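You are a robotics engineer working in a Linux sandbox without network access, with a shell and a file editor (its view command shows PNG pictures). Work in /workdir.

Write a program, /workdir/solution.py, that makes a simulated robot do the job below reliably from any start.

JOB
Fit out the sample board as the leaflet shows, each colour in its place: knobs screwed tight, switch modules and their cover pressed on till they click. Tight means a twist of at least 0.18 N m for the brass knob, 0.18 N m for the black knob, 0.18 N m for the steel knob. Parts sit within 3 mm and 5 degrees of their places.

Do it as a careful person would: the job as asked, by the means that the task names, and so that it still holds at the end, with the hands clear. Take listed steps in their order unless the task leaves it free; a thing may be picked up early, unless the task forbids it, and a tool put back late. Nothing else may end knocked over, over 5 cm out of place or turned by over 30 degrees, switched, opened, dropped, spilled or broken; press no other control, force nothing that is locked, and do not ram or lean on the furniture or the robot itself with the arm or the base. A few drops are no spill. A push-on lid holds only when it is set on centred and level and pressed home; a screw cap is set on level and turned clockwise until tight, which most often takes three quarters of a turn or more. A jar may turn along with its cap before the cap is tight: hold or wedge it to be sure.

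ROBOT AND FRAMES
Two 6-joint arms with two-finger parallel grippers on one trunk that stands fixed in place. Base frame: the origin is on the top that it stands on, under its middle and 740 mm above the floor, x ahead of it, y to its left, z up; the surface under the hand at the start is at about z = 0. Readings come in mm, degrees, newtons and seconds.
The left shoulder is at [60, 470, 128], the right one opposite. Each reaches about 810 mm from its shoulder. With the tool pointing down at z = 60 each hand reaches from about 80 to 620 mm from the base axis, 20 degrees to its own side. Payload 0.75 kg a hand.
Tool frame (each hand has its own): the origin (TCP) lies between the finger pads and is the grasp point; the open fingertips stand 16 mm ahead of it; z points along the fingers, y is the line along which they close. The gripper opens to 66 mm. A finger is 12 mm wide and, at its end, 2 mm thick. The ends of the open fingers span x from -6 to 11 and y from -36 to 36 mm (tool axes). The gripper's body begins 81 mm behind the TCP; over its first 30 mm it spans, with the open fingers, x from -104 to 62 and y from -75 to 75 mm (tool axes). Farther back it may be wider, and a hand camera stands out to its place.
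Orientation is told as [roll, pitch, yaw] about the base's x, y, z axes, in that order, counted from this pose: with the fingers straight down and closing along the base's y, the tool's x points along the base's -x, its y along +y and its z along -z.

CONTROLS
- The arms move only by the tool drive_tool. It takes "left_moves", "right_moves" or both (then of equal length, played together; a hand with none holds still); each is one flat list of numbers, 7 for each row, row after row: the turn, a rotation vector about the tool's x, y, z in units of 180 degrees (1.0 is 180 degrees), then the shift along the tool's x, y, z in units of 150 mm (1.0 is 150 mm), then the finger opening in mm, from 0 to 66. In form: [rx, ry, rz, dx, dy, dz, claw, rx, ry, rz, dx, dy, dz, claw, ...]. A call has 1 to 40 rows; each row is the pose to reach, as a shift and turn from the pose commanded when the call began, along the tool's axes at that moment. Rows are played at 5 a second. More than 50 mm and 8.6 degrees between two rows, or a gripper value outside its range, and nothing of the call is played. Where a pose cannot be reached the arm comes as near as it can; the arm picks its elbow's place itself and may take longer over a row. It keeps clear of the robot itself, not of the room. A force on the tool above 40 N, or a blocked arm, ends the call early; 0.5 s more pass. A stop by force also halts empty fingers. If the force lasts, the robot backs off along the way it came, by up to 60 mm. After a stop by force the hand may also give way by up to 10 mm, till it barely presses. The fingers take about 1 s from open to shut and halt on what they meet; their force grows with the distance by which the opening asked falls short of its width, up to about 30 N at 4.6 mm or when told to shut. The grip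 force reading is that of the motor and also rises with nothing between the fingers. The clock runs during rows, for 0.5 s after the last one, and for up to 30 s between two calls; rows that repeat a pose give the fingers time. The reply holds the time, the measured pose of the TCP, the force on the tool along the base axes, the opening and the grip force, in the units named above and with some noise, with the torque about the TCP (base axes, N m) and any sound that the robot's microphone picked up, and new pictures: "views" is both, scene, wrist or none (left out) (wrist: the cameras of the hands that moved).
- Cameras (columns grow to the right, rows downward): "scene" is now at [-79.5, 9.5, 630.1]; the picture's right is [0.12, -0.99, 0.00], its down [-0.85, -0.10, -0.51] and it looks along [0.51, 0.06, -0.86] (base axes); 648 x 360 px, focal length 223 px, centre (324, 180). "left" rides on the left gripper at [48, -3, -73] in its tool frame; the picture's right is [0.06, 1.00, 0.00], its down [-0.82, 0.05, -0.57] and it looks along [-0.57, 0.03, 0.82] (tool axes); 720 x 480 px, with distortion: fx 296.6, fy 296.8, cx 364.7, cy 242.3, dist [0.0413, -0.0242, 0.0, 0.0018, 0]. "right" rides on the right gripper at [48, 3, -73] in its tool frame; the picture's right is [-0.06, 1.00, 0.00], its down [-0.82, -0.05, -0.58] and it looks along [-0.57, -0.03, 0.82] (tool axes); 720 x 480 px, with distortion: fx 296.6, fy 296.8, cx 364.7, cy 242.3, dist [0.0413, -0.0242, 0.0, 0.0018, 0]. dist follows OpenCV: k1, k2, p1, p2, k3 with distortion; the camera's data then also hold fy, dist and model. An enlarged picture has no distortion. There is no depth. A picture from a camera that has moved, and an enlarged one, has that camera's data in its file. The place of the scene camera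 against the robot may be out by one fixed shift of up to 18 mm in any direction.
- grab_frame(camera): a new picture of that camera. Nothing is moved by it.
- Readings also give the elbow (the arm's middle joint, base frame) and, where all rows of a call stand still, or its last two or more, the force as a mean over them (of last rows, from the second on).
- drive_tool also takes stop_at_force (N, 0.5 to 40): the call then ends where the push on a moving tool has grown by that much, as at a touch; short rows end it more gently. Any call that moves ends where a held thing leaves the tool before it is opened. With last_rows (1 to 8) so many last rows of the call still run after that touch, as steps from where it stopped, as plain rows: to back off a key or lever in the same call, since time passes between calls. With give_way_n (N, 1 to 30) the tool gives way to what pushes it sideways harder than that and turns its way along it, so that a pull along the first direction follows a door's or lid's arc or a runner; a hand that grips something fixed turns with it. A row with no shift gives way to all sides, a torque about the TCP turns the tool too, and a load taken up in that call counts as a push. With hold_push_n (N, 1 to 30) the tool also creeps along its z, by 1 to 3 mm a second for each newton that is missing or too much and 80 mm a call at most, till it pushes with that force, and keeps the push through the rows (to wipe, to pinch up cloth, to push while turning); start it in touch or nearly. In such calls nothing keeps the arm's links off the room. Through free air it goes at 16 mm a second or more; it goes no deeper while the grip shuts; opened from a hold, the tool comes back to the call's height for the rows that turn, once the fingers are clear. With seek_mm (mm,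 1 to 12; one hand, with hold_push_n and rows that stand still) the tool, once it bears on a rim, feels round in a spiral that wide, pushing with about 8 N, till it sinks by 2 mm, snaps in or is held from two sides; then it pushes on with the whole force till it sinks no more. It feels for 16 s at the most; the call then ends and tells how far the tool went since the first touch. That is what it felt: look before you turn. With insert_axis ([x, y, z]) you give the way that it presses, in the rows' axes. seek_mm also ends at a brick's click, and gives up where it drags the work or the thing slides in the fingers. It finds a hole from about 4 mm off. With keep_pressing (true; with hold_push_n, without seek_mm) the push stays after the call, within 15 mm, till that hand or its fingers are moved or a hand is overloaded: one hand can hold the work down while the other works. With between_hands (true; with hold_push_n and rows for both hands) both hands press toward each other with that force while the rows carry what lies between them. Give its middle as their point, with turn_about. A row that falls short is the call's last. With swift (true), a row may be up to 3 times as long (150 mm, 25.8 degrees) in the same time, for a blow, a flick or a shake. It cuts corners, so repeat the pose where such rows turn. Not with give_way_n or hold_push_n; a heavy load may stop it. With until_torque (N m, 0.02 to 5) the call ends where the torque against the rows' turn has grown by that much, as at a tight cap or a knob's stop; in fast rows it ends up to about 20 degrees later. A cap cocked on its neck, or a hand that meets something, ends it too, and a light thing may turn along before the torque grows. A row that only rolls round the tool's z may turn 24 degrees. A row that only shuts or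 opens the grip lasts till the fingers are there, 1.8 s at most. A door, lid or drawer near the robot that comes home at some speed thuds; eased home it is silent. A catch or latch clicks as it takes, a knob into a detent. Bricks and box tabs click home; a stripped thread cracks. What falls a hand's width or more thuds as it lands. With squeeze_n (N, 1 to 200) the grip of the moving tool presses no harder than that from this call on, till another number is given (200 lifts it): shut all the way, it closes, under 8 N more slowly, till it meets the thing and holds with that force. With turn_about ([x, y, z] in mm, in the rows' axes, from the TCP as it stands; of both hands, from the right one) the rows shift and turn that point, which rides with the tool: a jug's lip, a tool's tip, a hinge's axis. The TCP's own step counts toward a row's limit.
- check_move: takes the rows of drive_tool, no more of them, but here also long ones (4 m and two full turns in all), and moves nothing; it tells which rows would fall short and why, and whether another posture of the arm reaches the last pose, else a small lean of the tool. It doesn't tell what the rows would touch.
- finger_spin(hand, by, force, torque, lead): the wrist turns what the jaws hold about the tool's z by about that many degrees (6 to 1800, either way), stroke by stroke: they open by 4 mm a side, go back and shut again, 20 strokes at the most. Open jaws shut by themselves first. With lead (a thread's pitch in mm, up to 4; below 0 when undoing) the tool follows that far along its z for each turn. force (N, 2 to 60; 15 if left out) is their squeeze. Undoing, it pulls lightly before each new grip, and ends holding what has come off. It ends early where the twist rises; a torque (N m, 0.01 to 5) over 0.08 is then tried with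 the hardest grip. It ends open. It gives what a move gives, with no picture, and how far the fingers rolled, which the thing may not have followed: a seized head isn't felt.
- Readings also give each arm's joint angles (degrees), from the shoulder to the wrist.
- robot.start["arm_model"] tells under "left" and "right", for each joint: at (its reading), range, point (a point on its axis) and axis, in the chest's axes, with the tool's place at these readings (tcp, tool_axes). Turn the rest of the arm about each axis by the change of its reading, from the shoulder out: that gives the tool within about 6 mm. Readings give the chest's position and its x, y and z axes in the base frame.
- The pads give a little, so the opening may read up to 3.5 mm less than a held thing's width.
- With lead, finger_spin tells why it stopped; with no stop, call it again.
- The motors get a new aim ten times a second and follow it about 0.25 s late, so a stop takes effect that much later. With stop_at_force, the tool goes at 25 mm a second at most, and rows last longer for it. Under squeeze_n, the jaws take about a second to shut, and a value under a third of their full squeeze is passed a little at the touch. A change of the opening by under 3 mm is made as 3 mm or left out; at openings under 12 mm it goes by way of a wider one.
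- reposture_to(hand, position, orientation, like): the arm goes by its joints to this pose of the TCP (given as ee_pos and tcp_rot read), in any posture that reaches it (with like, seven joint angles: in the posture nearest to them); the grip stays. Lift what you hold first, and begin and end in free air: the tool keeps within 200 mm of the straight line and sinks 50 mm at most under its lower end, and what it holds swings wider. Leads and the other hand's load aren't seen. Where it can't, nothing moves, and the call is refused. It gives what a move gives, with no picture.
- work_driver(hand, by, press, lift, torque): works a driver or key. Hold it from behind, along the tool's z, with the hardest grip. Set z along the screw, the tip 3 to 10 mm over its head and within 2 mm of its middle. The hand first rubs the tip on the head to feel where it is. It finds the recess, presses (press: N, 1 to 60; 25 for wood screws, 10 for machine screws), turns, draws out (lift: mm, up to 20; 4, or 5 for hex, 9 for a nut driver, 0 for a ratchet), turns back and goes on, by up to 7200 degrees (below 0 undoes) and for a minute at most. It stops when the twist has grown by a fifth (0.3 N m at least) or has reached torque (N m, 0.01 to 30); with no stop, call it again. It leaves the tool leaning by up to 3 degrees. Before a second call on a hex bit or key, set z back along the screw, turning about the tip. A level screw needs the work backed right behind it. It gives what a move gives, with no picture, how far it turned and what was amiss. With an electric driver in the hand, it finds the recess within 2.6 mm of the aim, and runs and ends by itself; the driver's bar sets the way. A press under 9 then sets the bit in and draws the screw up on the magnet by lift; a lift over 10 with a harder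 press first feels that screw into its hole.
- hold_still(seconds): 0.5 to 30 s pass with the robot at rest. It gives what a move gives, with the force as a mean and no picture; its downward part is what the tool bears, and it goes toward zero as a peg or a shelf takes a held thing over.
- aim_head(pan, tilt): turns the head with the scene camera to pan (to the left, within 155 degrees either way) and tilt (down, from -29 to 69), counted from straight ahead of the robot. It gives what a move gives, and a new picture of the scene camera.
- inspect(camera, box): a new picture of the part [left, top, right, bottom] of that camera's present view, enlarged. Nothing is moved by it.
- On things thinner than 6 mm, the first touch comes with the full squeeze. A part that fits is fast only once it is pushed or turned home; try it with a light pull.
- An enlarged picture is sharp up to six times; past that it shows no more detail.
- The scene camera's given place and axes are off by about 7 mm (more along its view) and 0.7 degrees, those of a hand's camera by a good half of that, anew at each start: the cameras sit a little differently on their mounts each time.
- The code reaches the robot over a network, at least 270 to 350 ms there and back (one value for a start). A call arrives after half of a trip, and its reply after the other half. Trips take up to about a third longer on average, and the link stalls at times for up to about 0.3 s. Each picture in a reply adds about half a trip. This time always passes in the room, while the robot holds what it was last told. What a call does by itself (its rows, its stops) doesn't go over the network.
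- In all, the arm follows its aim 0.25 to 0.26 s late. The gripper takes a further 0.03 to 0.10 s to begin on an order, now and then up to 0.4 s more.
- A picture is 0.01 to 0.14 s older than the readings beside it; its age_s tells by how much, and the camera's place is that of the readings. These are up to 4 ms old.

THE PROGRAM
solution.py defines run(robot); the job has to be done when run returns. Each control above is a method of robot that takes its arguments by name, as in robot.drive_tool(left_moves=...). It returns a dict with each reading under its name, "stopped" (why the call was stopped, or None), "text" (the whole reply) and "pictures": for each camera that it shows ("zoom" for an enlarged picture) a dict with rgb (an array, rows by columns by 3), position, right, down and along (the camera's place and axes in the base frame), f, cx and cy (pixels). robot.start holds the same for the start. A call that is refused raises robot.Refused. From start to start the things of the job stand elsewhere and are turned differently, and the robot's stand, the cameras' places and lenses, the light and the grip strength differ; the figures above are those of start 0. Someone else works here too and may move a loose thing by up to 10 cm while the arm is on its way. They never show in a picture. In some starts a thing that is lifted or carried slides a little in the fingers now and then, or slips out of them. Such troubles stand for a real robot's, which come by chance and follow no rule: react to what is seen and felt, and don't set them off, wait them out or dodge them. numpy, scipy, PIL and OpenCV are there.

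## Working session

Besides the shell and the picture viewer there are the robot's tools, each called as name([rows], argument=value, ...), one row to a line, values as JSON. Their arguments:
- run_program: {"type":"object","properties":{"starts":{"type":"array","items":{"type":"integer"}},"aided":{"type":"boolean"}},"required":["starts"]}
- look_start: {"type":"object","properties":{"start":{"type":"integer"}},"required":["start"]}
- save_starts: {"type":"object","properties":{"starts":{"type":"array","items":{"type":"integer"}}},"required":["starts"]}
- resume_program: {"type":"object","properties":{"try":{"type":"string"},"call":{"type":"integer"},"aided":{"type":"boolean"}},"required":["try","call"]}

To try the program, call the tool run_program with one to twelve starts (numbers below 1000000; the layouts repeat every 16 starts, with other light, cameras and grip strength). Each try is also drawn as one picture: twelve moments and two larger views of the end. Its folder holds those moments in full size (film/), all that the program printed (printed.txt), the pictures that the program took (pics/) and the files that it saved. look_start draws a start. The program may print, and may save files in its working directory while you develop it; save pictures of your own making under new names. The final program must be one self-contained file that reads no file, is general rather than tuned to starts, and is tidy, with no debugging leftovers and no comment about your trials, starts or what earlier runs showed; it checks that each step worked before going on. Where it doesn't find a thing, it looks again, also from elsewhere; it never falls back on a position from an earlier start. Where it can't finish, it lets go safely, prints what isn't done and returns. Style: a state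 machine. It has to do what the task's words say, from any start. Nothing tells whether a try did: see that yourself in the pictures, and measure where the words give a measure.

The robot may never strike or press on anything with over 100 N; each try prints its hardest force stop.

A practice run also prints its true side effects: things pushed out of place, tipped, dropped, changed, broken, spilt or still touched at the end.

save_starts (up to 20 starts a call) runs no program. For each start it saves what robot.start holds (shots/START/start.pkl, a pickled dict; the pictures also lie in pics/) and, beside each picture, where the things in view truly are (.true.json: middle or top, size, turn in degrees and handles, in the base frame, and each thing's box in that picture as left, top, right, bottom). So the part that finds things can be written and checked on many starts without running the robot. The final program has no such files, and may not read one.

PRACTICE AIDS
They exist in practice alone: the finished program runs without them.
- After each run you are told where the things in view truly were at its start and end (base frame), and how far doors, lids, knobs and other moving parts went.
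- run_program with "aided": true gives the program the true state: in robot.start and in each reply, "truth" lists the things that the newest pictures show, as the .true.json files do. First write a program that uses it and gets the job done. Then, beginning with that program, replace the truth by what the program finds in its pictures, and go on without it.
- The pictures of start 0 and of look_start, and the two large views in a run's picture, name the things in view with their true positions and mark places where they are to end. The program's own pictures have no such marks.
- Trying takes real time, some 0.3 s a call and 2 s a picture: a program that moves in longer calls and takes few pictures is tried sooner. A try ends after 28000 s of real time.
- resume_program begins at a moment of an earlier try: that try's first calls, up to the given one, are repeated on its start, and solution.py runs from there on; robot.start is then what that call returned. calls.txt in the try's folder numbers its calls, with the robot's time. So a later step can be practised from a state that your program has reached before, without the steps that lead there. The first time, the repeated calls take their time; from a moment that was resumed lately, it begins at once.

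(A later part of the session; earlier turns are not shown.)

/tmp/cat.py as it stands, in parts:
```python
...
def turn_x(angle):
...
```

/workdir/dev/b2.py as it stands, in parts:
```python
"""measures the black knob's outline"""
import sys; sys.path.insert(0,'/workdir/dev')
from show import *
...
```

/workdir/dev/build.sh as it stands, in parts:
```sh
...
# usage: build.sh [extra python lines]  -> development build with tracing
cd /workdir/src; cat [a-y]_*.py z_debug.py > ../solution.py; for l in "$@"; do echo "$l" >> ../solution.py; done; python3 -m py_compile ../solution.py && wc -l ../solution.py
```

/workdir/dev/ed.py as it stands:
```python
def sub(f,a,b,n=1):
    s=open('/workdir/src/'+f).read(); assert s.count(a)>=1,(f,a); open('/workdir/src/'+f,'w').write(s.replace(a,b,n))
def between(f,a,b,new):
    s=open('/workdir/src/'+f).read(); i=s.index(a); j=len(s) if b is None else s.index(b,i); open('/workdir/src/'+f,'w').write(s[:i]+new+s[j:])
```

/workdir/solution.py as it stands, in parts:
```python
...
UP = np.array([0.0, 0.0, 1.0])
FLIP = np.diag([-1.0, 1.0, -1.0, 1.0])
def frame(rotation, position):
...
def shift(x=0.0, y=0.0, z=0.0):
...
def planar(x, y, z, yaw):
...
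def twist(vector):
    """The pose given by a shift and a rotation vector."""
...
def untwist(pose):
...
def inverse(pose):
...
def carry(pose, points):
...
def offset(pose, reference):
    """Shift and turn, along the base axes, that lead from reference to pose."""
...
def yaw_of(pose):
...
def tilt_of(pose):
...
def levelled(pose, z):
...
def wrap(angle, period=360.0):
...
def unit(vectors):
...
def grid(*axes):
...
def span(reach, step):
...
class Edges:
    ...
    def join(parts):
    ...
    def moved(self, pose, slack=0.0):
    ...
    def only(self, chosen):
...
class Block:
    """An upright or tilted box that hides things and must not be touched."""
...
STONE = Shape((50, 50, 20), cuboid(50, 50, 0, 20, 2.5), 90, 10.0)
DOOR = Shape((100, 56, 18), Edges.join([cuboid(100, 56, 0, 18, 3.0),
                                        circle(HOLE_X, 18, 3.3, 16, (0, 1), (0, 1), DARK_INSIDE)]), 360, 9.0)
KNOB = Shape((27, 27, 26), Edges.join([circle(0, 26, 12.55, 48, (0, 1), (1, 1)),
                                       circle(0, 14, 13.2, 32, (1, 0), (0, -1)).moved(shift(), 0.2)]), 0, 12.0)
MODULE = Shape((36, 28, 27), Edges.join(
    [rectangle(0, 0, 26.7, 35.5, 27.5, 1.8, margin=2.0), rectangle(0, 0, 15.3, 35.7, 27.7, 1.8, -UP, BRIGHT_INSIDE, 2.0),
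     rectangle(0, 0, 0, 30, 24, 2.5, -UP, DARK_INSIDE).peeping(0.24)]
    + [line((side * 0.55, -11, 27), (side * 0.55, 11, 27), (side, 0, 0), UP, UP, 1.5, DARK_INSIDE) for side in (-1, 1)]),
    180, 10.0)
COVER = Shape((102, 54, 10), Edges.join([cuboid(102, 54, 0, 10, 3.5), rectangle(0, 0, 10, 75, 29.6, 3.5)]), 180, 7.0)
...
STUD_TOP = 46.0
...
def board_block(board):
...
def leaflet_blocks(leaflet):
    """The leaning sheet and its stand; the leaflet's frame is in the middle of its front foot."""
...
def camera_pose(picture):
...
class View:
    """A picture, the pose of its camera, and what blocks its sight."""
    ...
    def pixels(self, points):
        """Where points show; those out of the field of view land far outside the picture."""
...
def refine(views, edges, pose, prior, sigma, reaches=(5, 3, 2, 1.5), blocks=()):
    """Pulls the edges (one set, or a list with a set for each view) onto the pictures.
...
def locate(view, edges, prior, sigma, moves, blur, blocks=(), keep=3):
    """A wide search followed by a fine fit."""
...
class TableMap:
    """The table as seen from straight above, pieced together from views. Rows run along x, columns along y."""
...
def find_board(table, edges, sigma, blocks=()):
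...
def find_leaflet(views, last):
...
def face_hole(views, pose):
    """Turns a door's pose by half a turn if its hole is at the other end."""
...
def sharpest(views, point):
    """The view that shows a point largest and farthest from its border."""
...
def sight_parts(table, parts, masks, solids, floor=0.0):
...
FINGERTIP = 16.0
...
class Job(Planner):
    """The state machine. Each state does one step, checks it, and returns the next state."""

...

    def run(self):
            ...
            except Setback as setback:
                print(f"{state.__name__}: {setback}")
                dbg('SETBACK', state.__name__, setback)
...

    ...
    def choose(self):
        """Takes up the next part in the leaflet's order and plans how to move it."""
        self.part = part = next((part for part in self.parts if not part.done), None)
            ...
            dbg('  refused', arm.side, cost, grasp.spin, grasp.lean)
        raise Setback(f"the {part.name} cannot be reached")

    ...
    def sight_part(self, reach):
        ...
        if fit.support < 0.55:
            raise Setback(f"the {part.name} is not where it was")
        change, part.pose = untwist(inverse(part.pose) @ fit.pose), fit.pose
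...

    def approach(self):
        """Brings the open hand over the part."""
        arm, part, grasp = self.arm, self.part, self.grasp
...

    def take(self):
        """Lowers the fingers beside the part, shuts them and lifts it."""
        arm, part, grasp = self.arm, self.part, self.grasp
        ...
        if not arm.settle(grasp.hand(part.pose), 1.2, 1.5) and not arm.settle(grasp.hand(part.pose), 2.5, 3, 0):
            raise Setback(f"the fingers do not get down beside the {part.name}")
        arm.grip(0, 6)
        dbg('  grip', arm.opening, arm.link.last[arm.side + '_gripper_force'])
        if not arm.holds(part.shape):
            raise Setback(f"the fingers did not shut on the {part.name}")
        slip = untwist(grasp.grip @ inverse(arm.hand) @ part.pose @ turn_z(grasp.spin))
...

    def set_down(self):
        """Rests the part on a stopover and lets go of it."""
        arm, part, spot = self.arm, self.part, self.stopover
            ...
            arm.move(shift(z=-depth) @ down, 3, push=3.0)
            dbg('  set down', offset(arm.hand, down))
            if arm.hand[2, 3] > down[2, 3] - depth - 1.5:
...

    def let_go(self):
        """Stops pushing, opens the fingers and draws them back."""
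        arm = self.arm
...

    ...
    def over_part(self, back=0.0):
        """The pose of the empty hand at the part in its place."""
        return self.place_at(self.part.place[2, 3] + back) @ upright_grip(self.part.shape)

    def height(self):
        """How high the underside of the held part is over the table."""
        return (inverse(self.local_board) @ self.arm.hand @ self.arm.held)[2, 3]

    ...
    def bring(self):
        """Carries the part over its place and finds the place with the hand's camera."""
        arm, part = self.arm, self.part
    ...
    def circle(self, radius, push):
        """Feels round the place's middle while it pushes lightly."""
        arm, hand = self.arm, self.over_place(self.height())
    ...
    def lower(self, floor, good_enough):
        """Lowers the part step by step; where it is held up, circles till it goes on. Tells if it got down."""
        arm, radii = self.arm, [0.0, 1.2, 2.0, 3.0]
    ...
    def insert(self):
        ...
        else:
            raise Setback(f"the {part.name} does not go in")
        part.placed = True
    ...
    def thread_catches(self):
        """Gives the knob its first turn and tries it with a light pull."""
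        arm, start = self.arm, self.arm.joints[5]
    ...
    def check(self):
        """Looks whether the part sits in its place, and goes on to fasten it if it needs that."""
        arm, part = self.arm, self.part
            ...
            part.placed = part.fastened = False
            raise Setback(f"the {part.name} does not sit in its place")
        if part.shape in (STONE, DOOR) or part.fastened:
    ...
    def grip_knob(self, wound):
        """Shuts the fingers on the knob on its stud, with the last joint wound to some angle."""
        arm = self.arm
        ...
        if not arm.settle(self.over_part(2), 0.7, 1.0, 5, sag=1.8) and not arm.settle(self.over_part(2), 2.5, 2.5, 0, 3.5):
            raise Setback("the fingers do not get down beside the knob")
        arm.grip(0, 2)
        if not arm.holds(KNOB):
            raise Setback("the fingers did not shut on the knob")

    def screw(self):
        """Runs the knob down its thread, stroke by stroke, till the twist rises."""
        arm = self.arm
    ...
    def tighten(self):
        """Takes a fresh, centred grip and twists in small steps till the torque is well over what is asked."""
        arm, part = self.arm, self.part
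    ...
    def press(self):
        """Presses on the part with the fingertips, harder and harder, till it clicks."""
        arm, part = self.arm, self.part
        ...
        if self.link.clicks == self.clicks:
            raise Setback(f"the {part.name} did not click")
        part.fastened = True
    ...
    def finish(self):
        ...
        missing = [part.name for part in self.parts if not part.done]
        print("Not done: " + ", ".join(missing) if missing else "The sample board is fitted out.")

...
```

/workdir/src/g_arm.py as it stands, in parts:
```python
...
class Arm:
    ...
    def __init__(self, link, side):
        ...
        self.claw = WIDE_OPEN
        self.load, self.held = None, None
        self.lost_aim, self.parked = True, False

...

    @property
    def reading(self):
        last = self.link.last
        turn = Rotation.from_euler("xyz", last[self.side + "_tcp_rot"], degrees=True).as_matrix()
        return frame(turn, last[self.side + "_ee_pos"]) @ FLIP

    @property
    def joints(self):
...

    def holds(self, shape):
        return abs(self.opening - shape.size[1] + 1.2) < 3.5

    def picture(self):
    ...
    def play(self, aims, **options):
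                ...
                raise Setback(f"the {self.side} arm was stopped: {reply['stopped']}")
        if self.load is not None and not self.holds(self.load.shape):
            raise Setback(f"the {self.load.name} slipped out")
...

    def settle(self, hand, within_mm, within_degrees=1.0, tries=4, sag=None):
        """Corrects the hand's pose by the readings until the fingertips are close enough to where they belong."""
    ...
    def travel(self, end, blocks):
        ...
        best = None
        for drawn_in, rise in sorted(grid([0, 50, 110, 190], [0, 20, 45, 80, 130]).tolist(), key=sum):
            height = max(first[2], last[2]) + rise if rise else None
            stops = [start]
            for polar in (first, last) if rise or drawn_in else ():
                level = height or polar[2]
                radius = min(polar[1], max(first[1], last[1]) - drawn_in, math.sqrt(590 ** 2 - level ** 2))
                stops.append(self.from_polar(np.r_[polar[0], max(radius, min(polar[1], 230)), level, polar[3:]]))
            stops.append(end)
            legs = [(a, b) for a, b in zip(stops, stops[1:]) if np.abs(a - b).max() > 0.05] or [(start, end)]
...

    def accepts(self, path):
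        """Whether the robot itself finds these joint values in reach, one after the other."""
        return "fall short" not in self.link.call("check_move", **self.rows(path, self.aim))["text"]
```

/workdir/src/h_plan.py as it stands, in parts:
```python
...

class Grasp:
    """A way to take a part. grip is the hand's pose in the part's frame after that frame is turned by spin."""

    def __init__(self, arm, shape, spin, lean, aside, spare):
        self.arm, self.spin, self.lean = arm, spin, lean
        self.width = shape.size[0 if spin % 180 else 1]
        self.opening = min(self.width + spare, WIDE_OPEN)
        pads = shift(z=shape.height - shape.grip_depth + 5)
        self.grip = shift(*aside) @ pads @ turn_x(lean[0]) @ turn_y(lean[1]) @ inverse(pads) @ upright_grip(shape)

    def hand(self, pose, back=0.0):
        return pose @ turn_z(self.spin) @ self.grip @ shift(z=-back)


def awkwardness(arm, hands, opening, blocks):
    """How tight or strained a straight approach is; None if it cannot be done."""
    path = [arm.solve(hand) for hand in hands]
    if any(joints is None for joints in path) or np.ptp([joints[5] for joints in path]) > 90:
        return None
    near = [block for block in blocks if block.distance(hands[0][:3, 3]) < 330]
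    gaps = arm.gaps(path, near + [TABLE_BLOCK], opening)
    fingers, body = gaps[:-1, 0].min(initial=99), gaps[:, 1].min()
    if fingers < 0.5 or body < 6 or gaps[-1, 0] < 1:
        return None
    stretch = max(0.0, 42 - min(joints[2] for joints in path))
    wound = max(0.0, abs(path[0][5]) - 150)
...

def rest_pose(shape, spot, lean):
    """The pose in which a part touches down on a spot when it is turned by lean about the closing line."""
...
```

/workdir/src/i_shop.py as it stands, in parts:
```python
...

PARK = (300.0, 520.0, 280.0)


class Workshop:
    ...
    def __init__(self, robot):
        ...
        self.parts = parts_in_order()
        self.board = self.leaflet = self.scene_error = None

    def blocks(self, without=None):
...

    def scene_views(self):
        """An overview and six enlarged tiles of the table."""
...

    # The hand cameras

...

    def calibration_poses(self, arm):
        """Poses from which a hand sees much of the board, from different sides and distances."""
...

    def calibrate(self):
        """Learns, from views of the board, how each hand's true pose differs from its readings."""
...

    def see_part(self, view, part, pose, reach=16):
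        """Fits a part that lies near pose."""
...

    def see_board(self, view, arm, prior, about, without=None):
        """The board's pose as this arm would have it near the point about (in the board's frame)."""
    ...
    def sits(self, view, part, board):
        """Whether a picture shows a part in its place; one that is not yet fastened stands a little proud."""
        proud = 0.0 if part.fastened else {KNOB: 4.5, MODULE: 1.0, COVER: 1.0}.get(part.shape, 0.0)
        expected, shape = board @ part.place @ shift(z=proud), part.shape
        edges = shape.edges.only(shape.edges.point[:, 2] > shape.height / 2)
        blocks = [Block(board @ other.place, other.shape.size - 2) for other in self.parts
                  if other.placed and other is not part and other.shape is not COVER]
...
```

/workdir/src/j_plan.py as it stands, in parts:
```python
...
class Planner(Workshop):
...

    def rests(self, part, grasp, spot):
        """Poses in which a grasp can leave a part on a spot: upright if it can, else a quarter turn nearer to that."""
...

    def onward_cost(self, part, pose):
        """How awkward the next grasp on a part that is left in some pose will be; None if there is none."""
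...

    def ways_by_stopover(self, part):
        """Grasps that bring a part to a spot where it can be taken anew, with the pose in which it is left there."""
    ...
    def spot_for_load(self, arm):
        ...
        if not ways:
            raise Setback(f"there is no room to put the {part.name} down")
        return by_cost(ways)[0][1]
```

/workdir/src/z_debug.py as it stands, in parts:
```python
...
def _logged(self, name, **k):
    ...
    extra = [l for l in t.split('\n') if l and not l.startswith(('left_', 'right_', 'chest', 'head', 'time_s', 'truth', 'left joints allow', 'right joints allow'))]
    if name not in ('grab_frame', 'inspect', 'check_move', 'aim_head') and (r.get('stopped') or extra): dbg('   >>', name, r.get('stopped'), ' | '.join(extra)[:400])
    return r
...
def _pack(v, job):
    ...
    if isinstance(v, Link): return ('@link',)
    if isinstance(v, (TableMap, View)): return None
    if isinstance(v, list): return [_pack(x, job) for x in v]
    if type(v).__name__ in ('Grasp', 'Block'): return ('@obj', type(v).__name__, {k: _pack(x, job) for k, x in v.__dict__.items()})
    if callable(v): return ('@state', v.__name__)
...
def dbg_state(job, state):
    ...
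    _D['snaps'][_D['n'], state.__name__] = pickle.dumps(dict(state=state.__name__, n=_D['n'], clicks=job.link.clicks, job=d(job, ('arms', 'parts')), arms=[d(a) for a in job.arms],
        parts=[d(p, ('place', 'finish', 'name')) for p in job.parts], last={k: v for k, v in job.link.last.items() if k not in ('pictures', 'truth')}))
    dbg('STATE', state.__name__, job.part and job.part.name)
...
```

```bash
cd /workdir; python3 - <<'P'
import sys; sys.path.insert(0,'dev')
from ed import *
between('h_plan.py','class Grasp:','def awkwardness','''class Grasp:
    """A way to take a part. grip is the hand's pose in the part's frame, and hold is that once the pads have aligned it."""

    def __init__(self, arm, shape, spin, lean, aside, spare):
        self.arm, self.spin, self.lean = arm, spin, lean
        self.width = shape.size[0 if spin % 180 else 1]
        self.opening = min(self.width + spare, WIDE_OPEN)
        pads = shift(z=shape.height - shape.grip_depth + 5)
        place, pitch = turn_z(spin) @ shift(*aside) @ pads, turn_y(lean[1]) @ inverse(pads) @ upright_grip(shape)
        self.grip, self.hold = place @ turn_x(lean[0]) @ pitch, place @ pitch

    def hand(self, pose, back=0.0):
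        return pose @ self.grip @ shift(z=-back)

    def rests(self, shape, spot):
        """Poses in which it can leave the part on a spot: upright if it can, else a quarter turn nearer to that."""
        steep = max(0.0, abs(self.lean[1]) - MOST_LEAN)
        if steep > 13 and spot[2, 3] > 0:
            return []
        turns, steep = ((0, 180, 90, 270), steep) if steep <= 13 else (range(0, 360, 60), max(90.0, steep))
        pose = turn_y(-math.copysign(steep, self.lean[1])) @ turn_z(-self.spin) @ inverse(shape.middle)
        return [spot @ planar(0, 0, -carry(pose, shape.hull)[:, 2].min(), turn) @ pose for turn in turns]


''')
between('h_plan.py','def rest_pose',None,'')
between('j_plan.py','    def rests(self','    def onward_cost','')
between('j_plan.py','    def ways_by_stopover',None,'''    def ways_to_rest(self, part, grasp, hold, spot):
        """The poses in which a part that is held so can be left on a spot, with their costs."""
        ways, blocks = [], self.blocks(part)
        for down in grasp.rests(part.shape, spot):
            cost = awkwardness(grasp.arm, [shift(z=height) @ down @ hold for height in (0, 25)], grasp.opening, blocks)
            if cost is not None:
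                ways.append((cost + 0.3 * tilt_of(down) + abs(wrap(yaw_of(down @ hold @ FLIP))) / 90, down))
        return by_cost(ways)

    def ways_by_stopover(self, part):
        """Grasps that bring a part to a spot where it can be taken anew, with the pose in which it is left there."""
        blocks, spots, ways = self.blocks(part), self.stopovers(part), []
        for arm in self.arms:
            firsts = ranked_grasps(arm, part.shape, part.pose, blocks, STRAIGHT)[:4]
            if not firsts or firsts[0][0] > 15:
                firsts += ranked_grasps(arm, part.shape, part.pose, blocks, leans_for(part.shape, part.pose))[:8]
            for base_cost, spot in spots:
                base_cost += 20 + np.linalg.norm(spot[:2, 3] - part.pose[:2, 3]) / 150
                rests = by_cost([(base_cost + cost + more, grasp, down) for cost, grasp in firsts
                                 for more, down in self.ways_to_rest(part, grasp, grasp.hold, spot)])
                for cost, grasp, down in rests[:6 if tilt_of(part.pose) > TOPPLED else 2]:
                    onward = self.onward_cost(part, down)
                    if onward is not None:
                        ways.append((cost + onward, grasp, down))
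        return by_cost(ways)

    def spots_for_load(self, grasp):
        """The poses in which an arm can leave what it holds, the nearest first."""
        arm, ways = grasp.arm, []
        for base_cost, spot in self.stopovers(arm.load):
            for cost, down in self.ways_to_rest(arm.load, grasp, inverse(arm.held), spot):
                move = offset(down, arm.hand @ arm.held)
                ways.append((base_cost + cost + np.linalg.norm(move[:3]) / 50 + abs(move[5]) / 30, down))
        return [down for _, down in by_cost(ways)]


''')

# ---- arm
sub('g_arm.py','''        self.load, self.held = None, None
''','''        self.load = self.held = self.width = None
''')
sub('g_arm.py','''    def holds(self, shape):
        return abs(self.opening - shape.size[1] + 1.2) < 3.5
''','''    @property
    def force(self):
        return np.array(self.link.last[self.side + "_contact_force"])

    def holds(self, width):
        return abs(self.opening - width + 1.2) < 3.5
''')
sub('g_arm.py','not self.holds(self.load.shape)','not self.holds(self.width)')
sub('g_arm.py','''    def settle(self''','''    def within_reach(self, hand):
        """That pose, or one drawn in toward the shoulder just as far as it takes."""
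        inward = unit(self.shoulder - hand[:3, 3]) * [1, 1, 0]
        for distance in range(0, 240, 4):
            joints = self.solve(shift(*(distance * inward)) @ hand)
            if joints is not None and joints[2] > self.LOWEST[2] + 2:
                return shift(*(distance * inward)) @ hand
        return hand

    def settle(self''')
sub('g_arm.py','''        for drawn_in, rise in sorted(grid([0, 50, 110, 190], [0, 20, 45, 80, 130]).tolist(), key=sum):
            height = max(first[2], last[2]) + rise if rise else None
            stops = [start]
            for polar in (first, last) if rise or drawn_in else ():
                level = height or polar[2]
                radius = min(polar[1], max(first[1], last[1]) - drawn_in, math.sqrt(590 ** 2 - level ** 2))
                stops.append(self.from_polar(np.r_[polar[0], max(radius, min(polar[1], 230)), level, polar[3:]]))
''','''        routes = grid([0, 40, 80, 130, 190], [0, 10, 25, 45, 80, 130])
        for drawn_in, rise in [(None, None), *routes[np.argsort(routes @ [1, 1 if load is None else 4])]]:
            stops = [start]
            for polar in () if rise is None else (first, last):
                level = max(first[2], last[2]) + rise
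                radius = min(polar[1], max(first[1], last[1]) - drawn_in, math.sqrt(600 ** 2 - level ** 2))
                stops.append(self.from_polar(np.r_[polar[0], max(radius, min(polar[1], 230)), level, polar[3:]]))
''')
sub('g_arm.py','''    def accepts(self, path):
        """Whether the robot itself finds these joint values in reach, one after the other."""
''','''    def accepts(self, hands):
        """Whether the robot itself finds these poses in reach, one after the other."""
        path = [self.need(hand) for hand in hands]
        way = self.glide(self.joints, path[0], 80)
        path = way[::1 + len(way) // 30] + path
''')

# ---- workshop
sub('i_shop.py','''        self.board = self.leaflet = self.scene_error = None
''','''        self.board = self.leaflet = self.scene_error = self.table = None
''')
between('i_shop.py','    def scene_views','    # The hand cameras','''    def scene_view(self, picture):
        return View(picture, (np.eye(4) if self.scene_error is None else self.scene_error) @ camera_pose(picture))

    def zoom(self, overview, point, share):
        """An enlarged view about a point; share tells its half width as a share of the focal length."""
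        size = np.array(overview.rgb.shape[1::-1])
        half = np.minimum(share * overview.focal[0] / size[0], 0.5) * size
        middle = np.clip(overview.pixels(np.array(point, float)), half, size - half)
        box = [int(value) for value in (*(middle - half), *(middle + half))]
        return self.scene_view(self.link.call("inspect", camera="scene", box=box)["pictures"]["zoom"])

    def scene_views(self):
        """An overview and six enlarged tiles of the table."""
        overview = self.scene_view(self.link.call("grab_frame", camera="scene")["pictures"]["scene"])
        return [overview] + [self.zoom(overview, (x, y, 10), share)
                             for x, share in ((560, 0.40), (330, 0.48), (90, 0.56)) for y in (310, -310)]

    def board_blocks(self):
        return [board_block(self.board)] + [Block(self.pose_of(part), part.shape.size)
                                            for part in self.parts if part.placed]

    def survey_board(self, views):
        """Finds the board. The first time, that also tells how the scene camera is off."""
        edges, _ = self.board_edges(np.eye(4))
        first = self.scene_error is None
        sigma = [30, 30, 12, 1, 1, 4] if first else [30, 30, 0.5, 0.1, 0.1, 4]
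        if self.board is not None:
            fit = refine(views[1:], edges, self.board, self.board, sigma, (4, 3, 2, 1.5))
            change = offset(fit.pose, self.board)
            dbg('survey board still', change, fit.support)
            if fit.support > 0.6 and np.linalg.norm(change[:2]) < 3.5 and abs(change[5]) < 1:
                return
        fit = find_board(TableMap(views), edges, sigma)
        dbg('survey board', untwist(fit.pose), fit.support)
        if fit.support < 0.45:
            raise Setback("the board is not to be seen")
        self.board = levelled(fit.pose, 0)
        if first:
            self.scene_error = self.board @ inverse(fit.pose)
            for view in views:
                view.pose = self.scene_error @ view.pose

    def survey(self):
        """Parks both arms and finds the board, the leaflet and the parts that stand on the table. Gives its map."""
        for arm in self.arms:
            self.park(arm)
        views = self.scene_views()
        self.survey_board(views)
        self.leaflet = find_leaflet(views, self.leaflet)
        table, masks = TableMap(views), self.board_blocks()
        loose = [part for part in self.parts if not part.placed]
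        found = sight_parts(table, loose, masks, masks[:1] + leaflet_blocks(self.leaflet))
        for part in loose:
            if part.pose is not None:
                part.last_seen = part.pose
            part.pose = found[part].pose if part in found and not part.astray else None
            if part not in found or part.last_seen is None or np.linalg.norm(offset(found[part].pose, part.last_seen)[:2]) > 5: dbg('  ', part.name, part in found and (untwist(found[part].pose)[[0, 1, 5]], found[part].score))
        return table

    def explained(self):
        return leaflet_blocks(self.leaflet) + [Block(part.pose, part.shape.size) for part in self.parts
                                               if not part.placed and part.pose is not None]

''')
between('i_shop.py','    def calibration_poses','    def calibrate','''    def lookout(self, arm, pose):
        """Joint values for a hand that looks down from a pose, or from nearer its shoulder; None if there are none."""
        for _ in range(9):
            joints = arm.solve(pose)
            if joints is not None and joints[2] > 40 and arm.gaps([joints], self.blocks(), WIDE_OPEN).min() > 25:
                return joints
            pose = shift(*(-20 * unit(pose[:2, 3] - arm.shoulder[:2]))) @ pose
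        return None

    def calibration_poses(self, arm):
        """Poses from which a hand sees much of the board, from different sides and distances."""
        toward = unit(self.board[:2, 3] - arm.shoulder[:2])
        heading = math.degrees(math.atan2(toward[1], toward[0]))
        spots = [(-70, 70, 170, 0), (-70, 0, 100, 25), (-80, 130, 95, -25), (30, 130, 105, -85), (50, 90, 125, -125)]
        poses = [self.board @ planar(x, arm.sign * y, z, arm.sign * yaw) @ FLIP for x, y, z, yaw in spots]
        poses.append(planar(*(arm.shoulder[:2] + 270 * toward), 150, heading) @ turn_y(-12) @ FLIP)
        return [joints for joints in (self.lookout(arm, pose) for pose in poses) if joints is not None]

    def views_of(self, arm, spot):
        """Looks at a spot from several sides with one hand's camera."""
        toward, views = spot[:2] - arm.shoulder[:2], []
        heading = math.degrees(math.atan2(toward[1], toward[0]))
        self.park(self.other(arm))
        arm.claw = WIDE_OPEN
        for turn, height in ((-60, 75), (0, 110), (60, 75), (130, 90), (-130, 90)):
            joints = self.lookout(arm, planar(*spot[:2], spot[2] + height, heading + turn) @ shift(-15) @ FLIP)
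            if joints is not None and len(views) < 3:
                arm.travel(joints, self.blocks() + [Block(shift(*spot[:2]), (90, 90, spot[2] + 25))])
                views.append(arm.look())
        return views

''')
between('i_shop.py','    def see_part','    def see_board','''    def hiding(self, part, pose):
        """The things near a pose that may hide some of a part that lies there."""
        low = carry(pose, part.shape.hull)[:, 2].min()
        return [block for block in self.blocks(part) if block.distance(pose[:3, 3]) < 120
                and block.pose[2, 3] + block.half[2] > low + 8]

    def see_part(self, view, part, reach):
        """Fits a part that lies within reach of where it is thought to."""
        shape, pose, near = part.shape, part.pose, self.hiding(part, part.pose)
        about = shift(*(pose @ shape.middle)[:3, 3])
        edges, level = part.edges_at(pose).moved(inverse(about) @ pose), tilt_of(pose) < 2.5
        moves = grid(span(reach, 1.5), span(reach, 1.5), [0], span(15, 3) if shape.period or not level else [0])
        sigma = [10, 10, 1.0, 0.4, 0.4, 10] if level else [10, 10, 1.5, 2, 2, 10]
        fit = locate(view, edges, about, sigma, moves, 3.5, near)
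        dbg('  see', part.name, untwist(inverse(about) @ fit.pose), fit.support, fit.strength, fit.count)
        dbg_fit('part', view, edges, fit.pose, near)
        fit.pose = fit.pose @ inverse(about) @ pose
        return fit

    def see_held(self, view, arm):
        """Updates where the part sits between the fingers; tells if it could be made out."""
        part, prior = arm.load, arm.hand @ arm.held
        edges = part.edges if tilt_of(arm.held @ FLIP) < 35 else part.wire
        fit = fit_held(View(view.picture, view.pose), edges, arm.hand, prior, part.shape is not KNOB)
        dbg('  held', 'change', untwist(inverse(arm.hand) @ fit.pose @ inverse(arm.held)), fit.support, fit.strength, fit.count)
        dbg_fit('held', view, edges, fit.pose)
        if fit.support > 0.45:
            arm.held = inverse(arm.hand) @ fit.pose
        return fit.support > 0.45

''')
sub('i_shop.py','''        edges = shape.edges.only(shape.edges.point[:, 2] > shape.height / 2)
''','''        edges = part.edges.only(part.edges.point[:, 2] > shape.height / 2)
''')
P
cat > src/k_job.py <<'P'
# ---------------------------------------------------------------------------------------------
# The job
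# ---------------------------------------------------------------------------------------------

TIGHT_TORQUE = 0.18
MOST_FAILURES = 10


class Job(Planner):
    """The state machine. Each state does one step, checks it, and returns the next state."""

    def __init__(self, robot):
        super().__init__(robot)
        self.part = self.arm = self.grasp = self.stopover = self.local_board = None
        self.calibrated, self.setbacks, self.inspections = False, 0, 0
        self.spin, self.clicks, self.drag = 0, 0, 0.0
        self.leads, self.swept = [], False

    def run(self):
        state = self.prepare
        while state is not None:
            dbg_state(self, state)
            try:
                state = state()
            except Setback as setback:
                print(f"{state.__name__}: {setback}")
                dbg('SETBACK', state.__name__, setback)
                self.setbacks += 1
                if self.part is not None:
                    self.part.failures += 1
                state = self.recover if self.setbacks < MOST_FAILURES + 4 else self.finish

    # Getting to know the table

    def prepare(self):
        """Moves the arms out of sight, finds the board, and measures how the cameras and arms are off."""
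        for arm in self.arms:
            self.park(arm)
        self.link.call("aim_head", pan=0, tilt=58 + 3 * (self.setbacks % 3))
        self.board = self.scene_error = None
        self.fit_mounts()
        self.survey()
        self.calibrate()
        self.calibrated = True
        return self.look_over

    def look_over(self):
        """Takes stock of the table before the next part."""
        self.table, self.setbacks = self.survey(), 0
        return self.choose

    def choose(self):
        """Takes up the next part in the leaflet's order and plans how to move it."""
        self.part = part = next((part for part in self.parts if not part.done), None)
        if part is None:
            return self.inspect
        if part.failures >= MOST_FAILURES or dbg_stop(part):
            return self.finish
        if part.placed:
            return self.revisit
        if part.pose is None:
            return self.search
        ways = self.ways_to_place(part, part.pose)
        if not ways or ways[0][0] > 25:
            ways += self.ways_by_stopover(part)
        for cost, grasp, stopover in by_cost(ways)[:12]:
            self.park(self.other(grasp.arm))
            if grasp.arm.accepts([grasp.hand(part.pose, back) for back in (HOVER, 0)]):
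                dbg('CHOOSE', part.name, grasp.arm.side, cost, grasp.spin, grasp.lean, grasp.opening, stopover is not None and untwist(stopover))
                self.arm, self.grasp, self.stopover = grasp.arm, grasp, stopover
                return self.approach
            dbg('  refused', grasp.arm.side, cost, grasp.spin, grasp.lean)
        part.lose(part.pose)
        raise Setback(f"the {part.name} cannot be reached")

    # Looking for a part that is not where it should be

    def search(self):
        """Lists the spots where the scene camera shows something that may be the part."""
        part, table = self.part, self.survey()
        if part.pose is not None:
            return self.choose
        spots = odd_spots(table, self.table, part, self.board_blocks(), self.explained())[:4]
        self.leads = [(table.views[0].eye, spot, self.zoom(table.views[0], spot, 0.25)) for spot in spots]
        if part.last_seen is not None:
            spot = part.last_seen[:3, 3]
            self.leads.insert(2, (spot + 500 * UP, spot, self.zoom(table.views[0], spot, 0.25)))
        self.swept = False
        dbg('  leads', *[lead[1][:2] for lead in self.leads])
        return self.examine

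    def sweep(self):
        """Looks over the table with the hands' cameras, for what the scene camera cannot see."""
        self.swept = True
        for arm in self.arms:
            self.arm = arm
            self.park(self.other(arm))
            for x, y, yaw in ((400, 330, 0), (330, 150, -20), (220, 200, -90), (220, 300, -160), (250, 450, 60)):
                joints = self.lookout(arm, planar(x, arm.sign * y, 230, arm.sign * yaw) @ FLIP)
                if joints is not None:
                    arm.travel(joints, self.blocks())
                    table = TableMap([arm.look()])
                    known = self.explained() + self.board_blocks() + POLE_BLOCKS + BASE_BLOCKS
                    self.leads += [(table.views[0].eye, spot, None) for spot in odd_spots(table, None, self.part, [], known)[:1]]
        return self.examine

    def examine(self):
        """Has a close look at the next spot where the part may be."""
        part = self.part
        if not self.leads:
            if not self.swept:
                return self.sweep
            part.failures += 3
            raise Setback(f"the {part.name} is not to be found")
        eye, spot, overview = self.leads.pop(0)
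        relief = Relief(spot, self.board, self.blocks(part)[1:])
        spot = relief.along_sight(eye, spot, 0.7 * part.shape.height)
        self.arm = min(self.arms, key=lambda arm: np.linalg.norm(arm.shoulder - spot))
        views = self.views_of(self.arm, spot) + [view for view in [overview] if view is not None]
        if len(views) < 2:
            return self.examine
        fit = fit_fallen(views, part, relief, spot, self.hiding(part, shift(*spot[:2], spot[2] - part.shape.height / 2)))
        dbg('  examined', spot, '->', (fit.pose @ part.shape.middle)[:3, 3], 'yaw', yaw_of(fit.pose), 'tilt', tilt_of(fit.pose), fit.support, fit.strength, fit.count)
        for view in views: dbg_fit('fallen', view, part.wire, fit.pose)
        if fit.support < 0.55 or fit.strength < 0.45:
            return self.examine
        part.pose = levelled(fit.pose, fit.pose[2, 3]) if tilt_of(fit.pose) < 2.5 else fit.pose
        if part.shape is DOOR:
            part.pose = face_hole(views, part.pose)
        part.astray = False
        error = offset(part.pose, self.board @ part.place)
        part.placed = (np.linalg.norm(error[:2]) < 3 and abs(error[2]) < 2.5 + PROUD.get(part.shape, 0) and tilt_of(part.pose) < 6
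                       and (part.shape is KNOB or abs(wrap(error[5], part.shape.period)) < 4))
        return self.choose

    # Taking a part

    def sight_part(self, reach):
        """Finds the part with the hand's camera; tells how far it is from where it was thought to be."""
        part, view = self.part, self.arm.look()
        fit = self.see_part(view, part, reach)
        if fit.support < 0.55:
            part.lose(part.pose)
            raise Setback(f"the {part.name} is not where it was")
        before, part.pose = part.pose, face_hole([view], fit.pose) if part.shape is DOOR else fit.pose
        change = offset(part.pose, before)
        return np.linalg.norm(change[:2]), np.linalg.norm(change[3:])

    def approach(self):
        """Brings the open hand over the part."""
        arm, part, grasp = self.arm, self.part, self.grasp
        arm.claw = grasp.opening
        arm.travel(arm.need(grasp.hand(part.pose, HOVER)), self.blocks())
        if max(self.sight_part(16)) > 8:
            return self.choose
        arm.move(grasp.hand(part.pose, part.shape.grip_depth + 12))
        self.sight_part(3)
        return self.take

    def take(self):
        """Lowers the fingers beside the part, shuts them and lifts it."""
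        arm, part, grasp = self.arm, self.part, self.grasp
        pose, hand, above = part.pose, grasp.hand(part.pose), grasp.hand(part.pose, part.shape.grip_depth + 7)
        part.lose(pose)
        arm.move(above)
        arm.settle(above, 1.5, 1.5, sag=3)
        arm.move(hand, 6)
        if not arm.settle(hand, 1.3, 1.5, 5, sag=1.8) and not arm.settle(hand, 3, 3, 0, sag=3.5):
            raise Setback(f"the fingers do not get down beside the {part.name}")
        slip = untwist(inverse(arm.hand) @ hand) * [1, 0, 1, 0, 1, 0]
        arm.grip(0, 6)
        dbg('  grip', arm.opening, arm.link.last[arm.side + '_gripper_force'])
        if not arm.holds(grasp.width):
            raise Setback(f"the fingers did not shut on the {part.name}")
        arm.load, arm.width, arm.held = part, grasp.width, twist(slip) @ inverse(grasp.hold)
        arm.move(arm.within_reach(shift(z=22) @ arm.hand))
        self.sight_load()
        return self.bring if self.stopover is None else self.set_down

    def sight_load(self):
        view = self.arm.look()
        if not self.see_held(view, self.arm):
            raise Setback(f"the {self.part.name} is not as it should be between the fingers")
        return view

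    def set_down(self):
        """Rests the part on a stopover and lets go of it."""
        arm, part, spot = self.arm, self.part, self.stopover
        arm.travel(arm.need(shift(z=25) @ spot @ inverse(arm.held)), self.blocks())
        view = arm.look()
        sure = self.see_held(view, arm)
        if carry(spot, part.shape.hull)[:, 2].min() > 5:
            about = shift(*(inverse(self.board) @ spot)[:3, 3])
            spot = self.see_board(view, arm, self.board, about) @ inverse(self.board) @ spot
        down = spot @ inverse(arm.held)
        if sure:
            arm.move(shift(z=7) @ down)
            arm.settle(shift(z=7) @ down, 2.0, 1.5, sag=3)
        for height in range(0 if sure else 21, -7, -3):
            arm.move(shift(z=height) @ down, 3, push=3.0)
            dbg('  set down', offset(arm.hand, down))
            if arm.hand[2, 3] > down[2, 3] + height + (-1.5 if sure else 2.5):
                break
        pose = arm.hand @ arm.held
        self.let_go()
        if sure and tilt_of(spot) < 5:
            part.pose, part.astray = levelled(pose, self.stopover[2, 3]), False
        else:
            part.lose(pose)
        return self.choose

    def let_go(self):
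        """Stops pushing, opens the fingers and draws them back."""
        arm = self.arm
        arm.load = None
        arm.relax()
        arm.grip(arm.opening + 12)
        self.draw_back()

    def draw_back(self):
        arm, start = self.arm, self.arm.hand
        arm.move(arm.within_reach(start @ shift(z=-14)), 5, learn=False, rest=0)
        arm.move(arm.within_reach(start @ shift(z=-HOVER)), learn=not arm.lost_aim)
        arm.restore_aim()

    # Putting it in its place

    def place_at(self, height):
        """A frame straight over the part's place, at some height over the table, turned as the hand is to be."""
        return self.local_board @ shift(z=height - self.part.place[2, 3]) @ self.part.place @ turn_z(self.spin)

    def over_place(self, height):
        """The hand's pose that holds the part's underside there. The hand will turn a knob, so it has to be upright."""
        held = self.arm.held @ turn_z(self.grasp.spin)
        if self.part.shape is KNOB:
            held = frame(FLIP[:3, :3], held[:3, 3])
        return self.place_at(height) @ inverse(held)

    def over_part(self, back=0.0):
        """The pose of the empty hand at the part in its place."""
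        return self.place_at(self.part.place[2, 3] + back) @ upright_grip(self.part.shape)

    def height(self):
        """How high the underside of the held part is over the table."""
        return (inverse(self.local_board) @ self.arm.hand @ self.arm.held)[2, 3]

    def sight_place(self):
        self.local_board = self.see_board(self.sight_load(), self.arm, self.local_board, self.part.place)

    def bring(self):
        """Carries the part over its place and finds the place with the hand's camera."""
        arm, part = self.arm, self.part
        self.local_board, self.clicks = self.board, self.link.clicks
        self.spin = self.grasp.spin if part.shape is DOOR else self.arm_for_place(part, arm)[1]
        arm.travel(arm.need(arm.within_reach(self.over_place(ENTRY[part.shape] + 18))), self.blocks())
        self.sight_place()
        return self.insert

    def line_up(self):
        """Holds the part just over its place, as exactly as the arm can."""
        arm, entry = self.arm, ENTRY[self.part.shape]
        arm.move(self.over_place(entry + 7), 6)
        self.sight_place()
        arm.settle(self.over_place(entry + 4), 0.6, 0.7, 6, sag=2)

    def circle(self, radius, push):
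        """Feels round the place's middle while it pushes lightly."""
        arm, hand = self.arm, self.over_place(self.height())
        turns = np.radians(np.arange(0, 406, 45)) if radius else []
        poses = [shift(radius * math.cos(turn), radius * math.sin(turn)) @ hand for turn in turns]
        arm.follow([arm.need(pose) for pose in poses + [hand] for _ in range(2)], push=push)
        dbg('  circle', radius, 'height', self.height(), 'miss', offset(arm.hand, self.over_place(self.height())), arm.force)

    def lower(self, floor, good_enough):
        """Lowers the part step by step; where it is held up, circles till it goes on. Tells if it got down."""
        arm, radii = self.arm, [0.0, 1.2, 2.0, 3.0]
        for _ in range(14):
            before = self.height()
            arm.move(self.over_place(max(floor, before - 6)), 2.0, learn=False)
            dbg('  lower', self.height(), 'miss', offset(arm.hand, self.over_place(self.height())), arm.force)
            while before - 1.5 < self.height() >= good_enough:
                if not radii:
                    return False
                self.circle(radii.pop(0), 5.0)
            if self.height() < good_enough:
                return True
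        return False

    def insert(self):
        """Lowers the part into its place; a knob goes on its stud and has to catch the thread."""
        part, floor = self.part, self.part.place[2, 3]
        for attempt in range(3):
            self.line_up()
            if part.shape is KNOB:
                self.lower(floor + 2, STUD_TOP + 0.5)
                self.circle(1.2 * attempt, 4.0)
                part.placed = True
                part.placed = self.thread_catches()
            elif self.lower(floor - 1, floor + 3.0):
                self.circle(0, 6.0)
                part.placed = True
            if part.placed:
                self.let_go()
                return self.check
        raise Setback(f"the {part.name} does not go in")

    def thread_catches(self):
        """Gives the knob its first turn and tries it with a light pull."""
        arm = self.arm
        arm.roll(150 - arm.joints[5], until_torque=0.15)
        self.drag = float(np.clip(arm.resistance, 0.03, 0.09))
        before, hand = self.height(), arm.hand
        for lift in (1.5, 3.0, 5.0):
            arm.move(shift(z=lift) @ hand, 2.5, learn=False)
            dbg('  pull', lift, before, self.height() - before, self.drag, arm.force)
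            if self.height() - before < 0.25 * lift and (arm.force[2] < -6 or lift > 2):
                return True
        arm.move(shift(z=10) @ hand, 4, learn=False)
        arm.restore_aim()
        return False

    def revisit(self):
        """Brings the empty hand back over a part that is in its place."""
        self.arm, self.spin = self.arm_for_place(self.part)
        self.local_board = self.board
        self.park(self.other(self.arm))
        self.arm.travel(self.arm.need(self.arm.within_reach(self.over_part(HOVER))), self.blocks())
        return self.check

    def check(self):
        """Looks whether the part sits in its place, and goes on to fasten it if it needs that."""
        arm, part = self.arm, self.part
        if arm.opening < part.shape.size[1] + 8:
            arm.grip(part.shape.size[1] + 14)
        view = arm.look()
        self.local_board = self.see_board(view, arm, self.local_board, part.place, part)
        if not self.sits(view, part, self.local_board):
            part.lose(self.board @ part.place)
            raise Setback(f"the {part.name} does not sit in its place")
        if part.shape in (STONE, DOOR) or part.fastened:
            part.done = True
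            return self.look_over
        return self.screw if part.shape is KNOB else self.press

    # Fastening it

    def grip_knob(self, wound):
        """Shuts the fingers on the knob on its stud, with the last joint wound to some angle."""
        arm = self.arm
        arm.relax()
        arm.grip(KNOB.size[1] + 13, 1)
        arm.roll(wound - arm.aim[5])
        for _ in range(2):
            self.spin = wrap(self.spin + arm.need(self.over_part(2))[5] - wound)
        hand = self.over_part(2)
        if not arm.settle(hand, 0.7, 1.0, 5, sag=1.8) and not arm.settle(hand, 2.0, 2.5, 3, sag=3.5):
            raise Setback("the fingers do not get down beside the knob")
        arm.grip(0, 2)
        if not arm.holds(KNOB.size[1]):
            raise Setback("the fingers did not shut on the knob")

    def screw(self):
        """Runs the knob down its thread, stroke by stroke, till the twist rises."""
        arm = self.arm
        arm.move(self.over_part(22))
        arm.settle(self.over_part(22), 1.5, 1.5, sag=3)
        arm.move(self.over_part(2), 6)
        for _ in range(12):
            self.grip_knob(-150)
            reply = arm.roll(300, until_torque=0.1)
            dbg('  stroke', arm.joints[5], arm.resistance, offset(arm.hand, self.over_part(2))[:3], arm.force)
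            if reply["stopped"] or arm.resistance > self.drag + 0.12:
                self.let_go()
                return self.tighten
            self.drag = (self.drag + arm.resistance) / 2
        part = self.part
        self.let_go()
        part.lose(self.board @ part.place)
        raise Setback(f"the {part.name} does not get tight")

    def tighten(self):
        """Takes a fresh, centred grip and twists in small steps till the torque is well over what is asked."""
        arm, part = self.arm, self.part
        self.spin = self.arm_for_place(part, arm)[1]
        arm.move(arm.within_reach(self.over_part(30)))
        self.local_board = self.see_board(arm.look(), arm, self.local_board, part.place)
        arm.move(self.over_part(22))
        arm.move(self.over_part(2), 6)
        self.grip_knob(arm.joints[5])
        twists, reached = [0.0], 0.0
        while len(twists) < 18 and reached < 1.45 * TIGHT_TORQUE:
            arm.roll(1.5, rest=3)
            twists.append(arm.resistance - self.drag)
            reached = np.mean(sorted(twists)[-2:])
        dbg('  twists', np.array(twists), self.drag, offset(arm.hand, self.over_part(2))[:3])
        self.let_go()
        if reached < 1.15 * TIGHT_TORQUE:
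            raise Setback(f"the {part.name} is not tight yet")
        part.fastened = True
        return self.check

    def press(self):
        """Presses on the part with the fingertips, harder and harder, till it clicks."""
        arm, part = self.arm, self.part
        if self.link.clicks == self.clicks:
            arm.grip(40 if part.shape is COVER else 0, 2)
            top = self.over_part(part.shape.grip_depth)
            above = shift(z=16 if part.shape is COVER else 8) @ top
            arm.move(above)
            arm.settle(above, 1.0, 1.5, sag=2)
            arm.move(shift(z=1) @ top, 2.5, learn=False)
            for push in range(6, 40, 4):
                arm.follow([arm.need(shift(z=arm.hand[2, 3] - top[2, 3]) @ top)] * 2, push=push)
                dbg('  press', push, offset(arm.hand, top), arm.force)
                if self.link.clicks > self.clicks or arm.force[2] > 33:
                    break
            arm.relax()
            self.draw_back()
        if self.link.clicks == self.clicks:
            raise Setback(f"the {part.name} did not click")
        part.fastened = True
        return self.check

    # When something has gone wrong, and at the end

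    def recover(self):
        """Gets the hand empty and clear of the work."""
        arm = self.arm
        if not self.calibrated:
            return self.prepare
        if arm is not None and arm.load is not None:
            part = arm.load
            if not arm.holds(arm.width):
                part.lose(arm.hand @ arm.held)
                arm.load = None
                self.draw_back()
                return self.choose
            if not part.placed:
                arm.move(arm.within_reach(shift(z=max(0.0, 75 - (arm.hand @ arm.held)[2, 3])) @ arm.hand), 6, learn=False)
                arm.restore_aim()
                spots = self.spots_for_load(self.grasp)
                if spots:
                    self.stopover = spots[3 * (self.setbacks - 1) % len(spots)]
                    return self.set_down
                raise Setback(f"there is no room to put the {part.name} down")
        if arm is not None and not arm.parked:
            self.let_go()
        if self.part is not None and self.part.placed:
            self.survey()
        return self.choose

    def inspect(self):
        """Looks whether all parts still sit in their places, and has those seen to that do not."""
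        self.inspections += 1
        overview = self.table.views[0]
        for part in self.parts if self.inspections < 3 else ():
            view = sharpest(self.table.views, self.pose_of(part)[:3, 3])
            edges, blocks = self.board_edges(self.board, part)
            board = refine([view], edges, self.board, self.board, [2, 2, 1, 0.2, 0.2, 0.4], (4, 3, 2, 1.5), blocks).pose
            part.done = self.sits(view, part, board)
        return self.finish if all(part.done for part in self.parts) else self.choose

    def finish(self):
        """Leaves the hands empty and clear, and tells how things stand."""
        for arm in self.arms:
            try:
                if arm.load is not None:
                    self.arm = arm
                    self.put_down_here()
                self.park(arm)
            except Setback as setback:
                print(f"finish: {setback}")
        missing = [part.name for part in self.parts if not part.done]
        print("Not done: " + ", ".join(missing) if missing else "The sample board is fitted out.")

    def put_down_here(self):
        """Lowers what the hand holds till something bears it, and lets go."""
        arm = self.arm
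        arm.load, hand = None, arm.hand
        for depth in range(3, int(hand[2, 3] - FINGERTIP), 3):
            arm.move(shift(z=-depth) @ hand, 3, push=3.0)
            if arm.hand[2, 3] > hand[2, 3] - depth + 2.5:
                break
        self.let_go()


def run(robot):
    Job(robot).run()


P
python3 - <<'P'
import sys; sys.path.insert(0,'/workdir/dev')
from ed import *
sub('i_shop.py','PARK = (300.0, 520.0, 280.0)\n','PARK = (300.0, 520.0, 280.0)\nPROUD = {KNOB: 4.5, MODULE: 1.0, COVER: 1.0}\n')
sub('i_shop.py','{KNOB: 4.5, MODULE: 1.0, COVER: 1.0}.get(part.shape, 0.0)\n        expected','PROUD.get(part.shape, 0.0)\n        expected')
sub('k_job.py','''        overview = self.table.views[0]
''','')
sub('k_job.py','''            spot = self.see_board(view, arm, self.board, about) @ inverse(self.board) @ spot
''','''            spot = inverse(self.board) @ spot
            spot = self.see_board(view, arm, self.board, about) @ spot
''')
sub('z_debug.py','''    if isinstance(v, (TableMap, View)): return None
    if isinstance(v, list)''','''    if isinstance(v, (TableMap, View)): return None
    if isinstance(v, tuple): return tuple(_pack(x, job) for x in v)
    if isinstance(v, list)''')
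sub('z_debug.py',"('place', 'finish', 'name')","('place', 'finish', 'name', 'edges', 'wire')")
P
dev/build.sh; python3 -m pyflakes solution.py 2>&1 | head
```

```text
2374 ../solution.py
python3.13: No module named pyflakes
```

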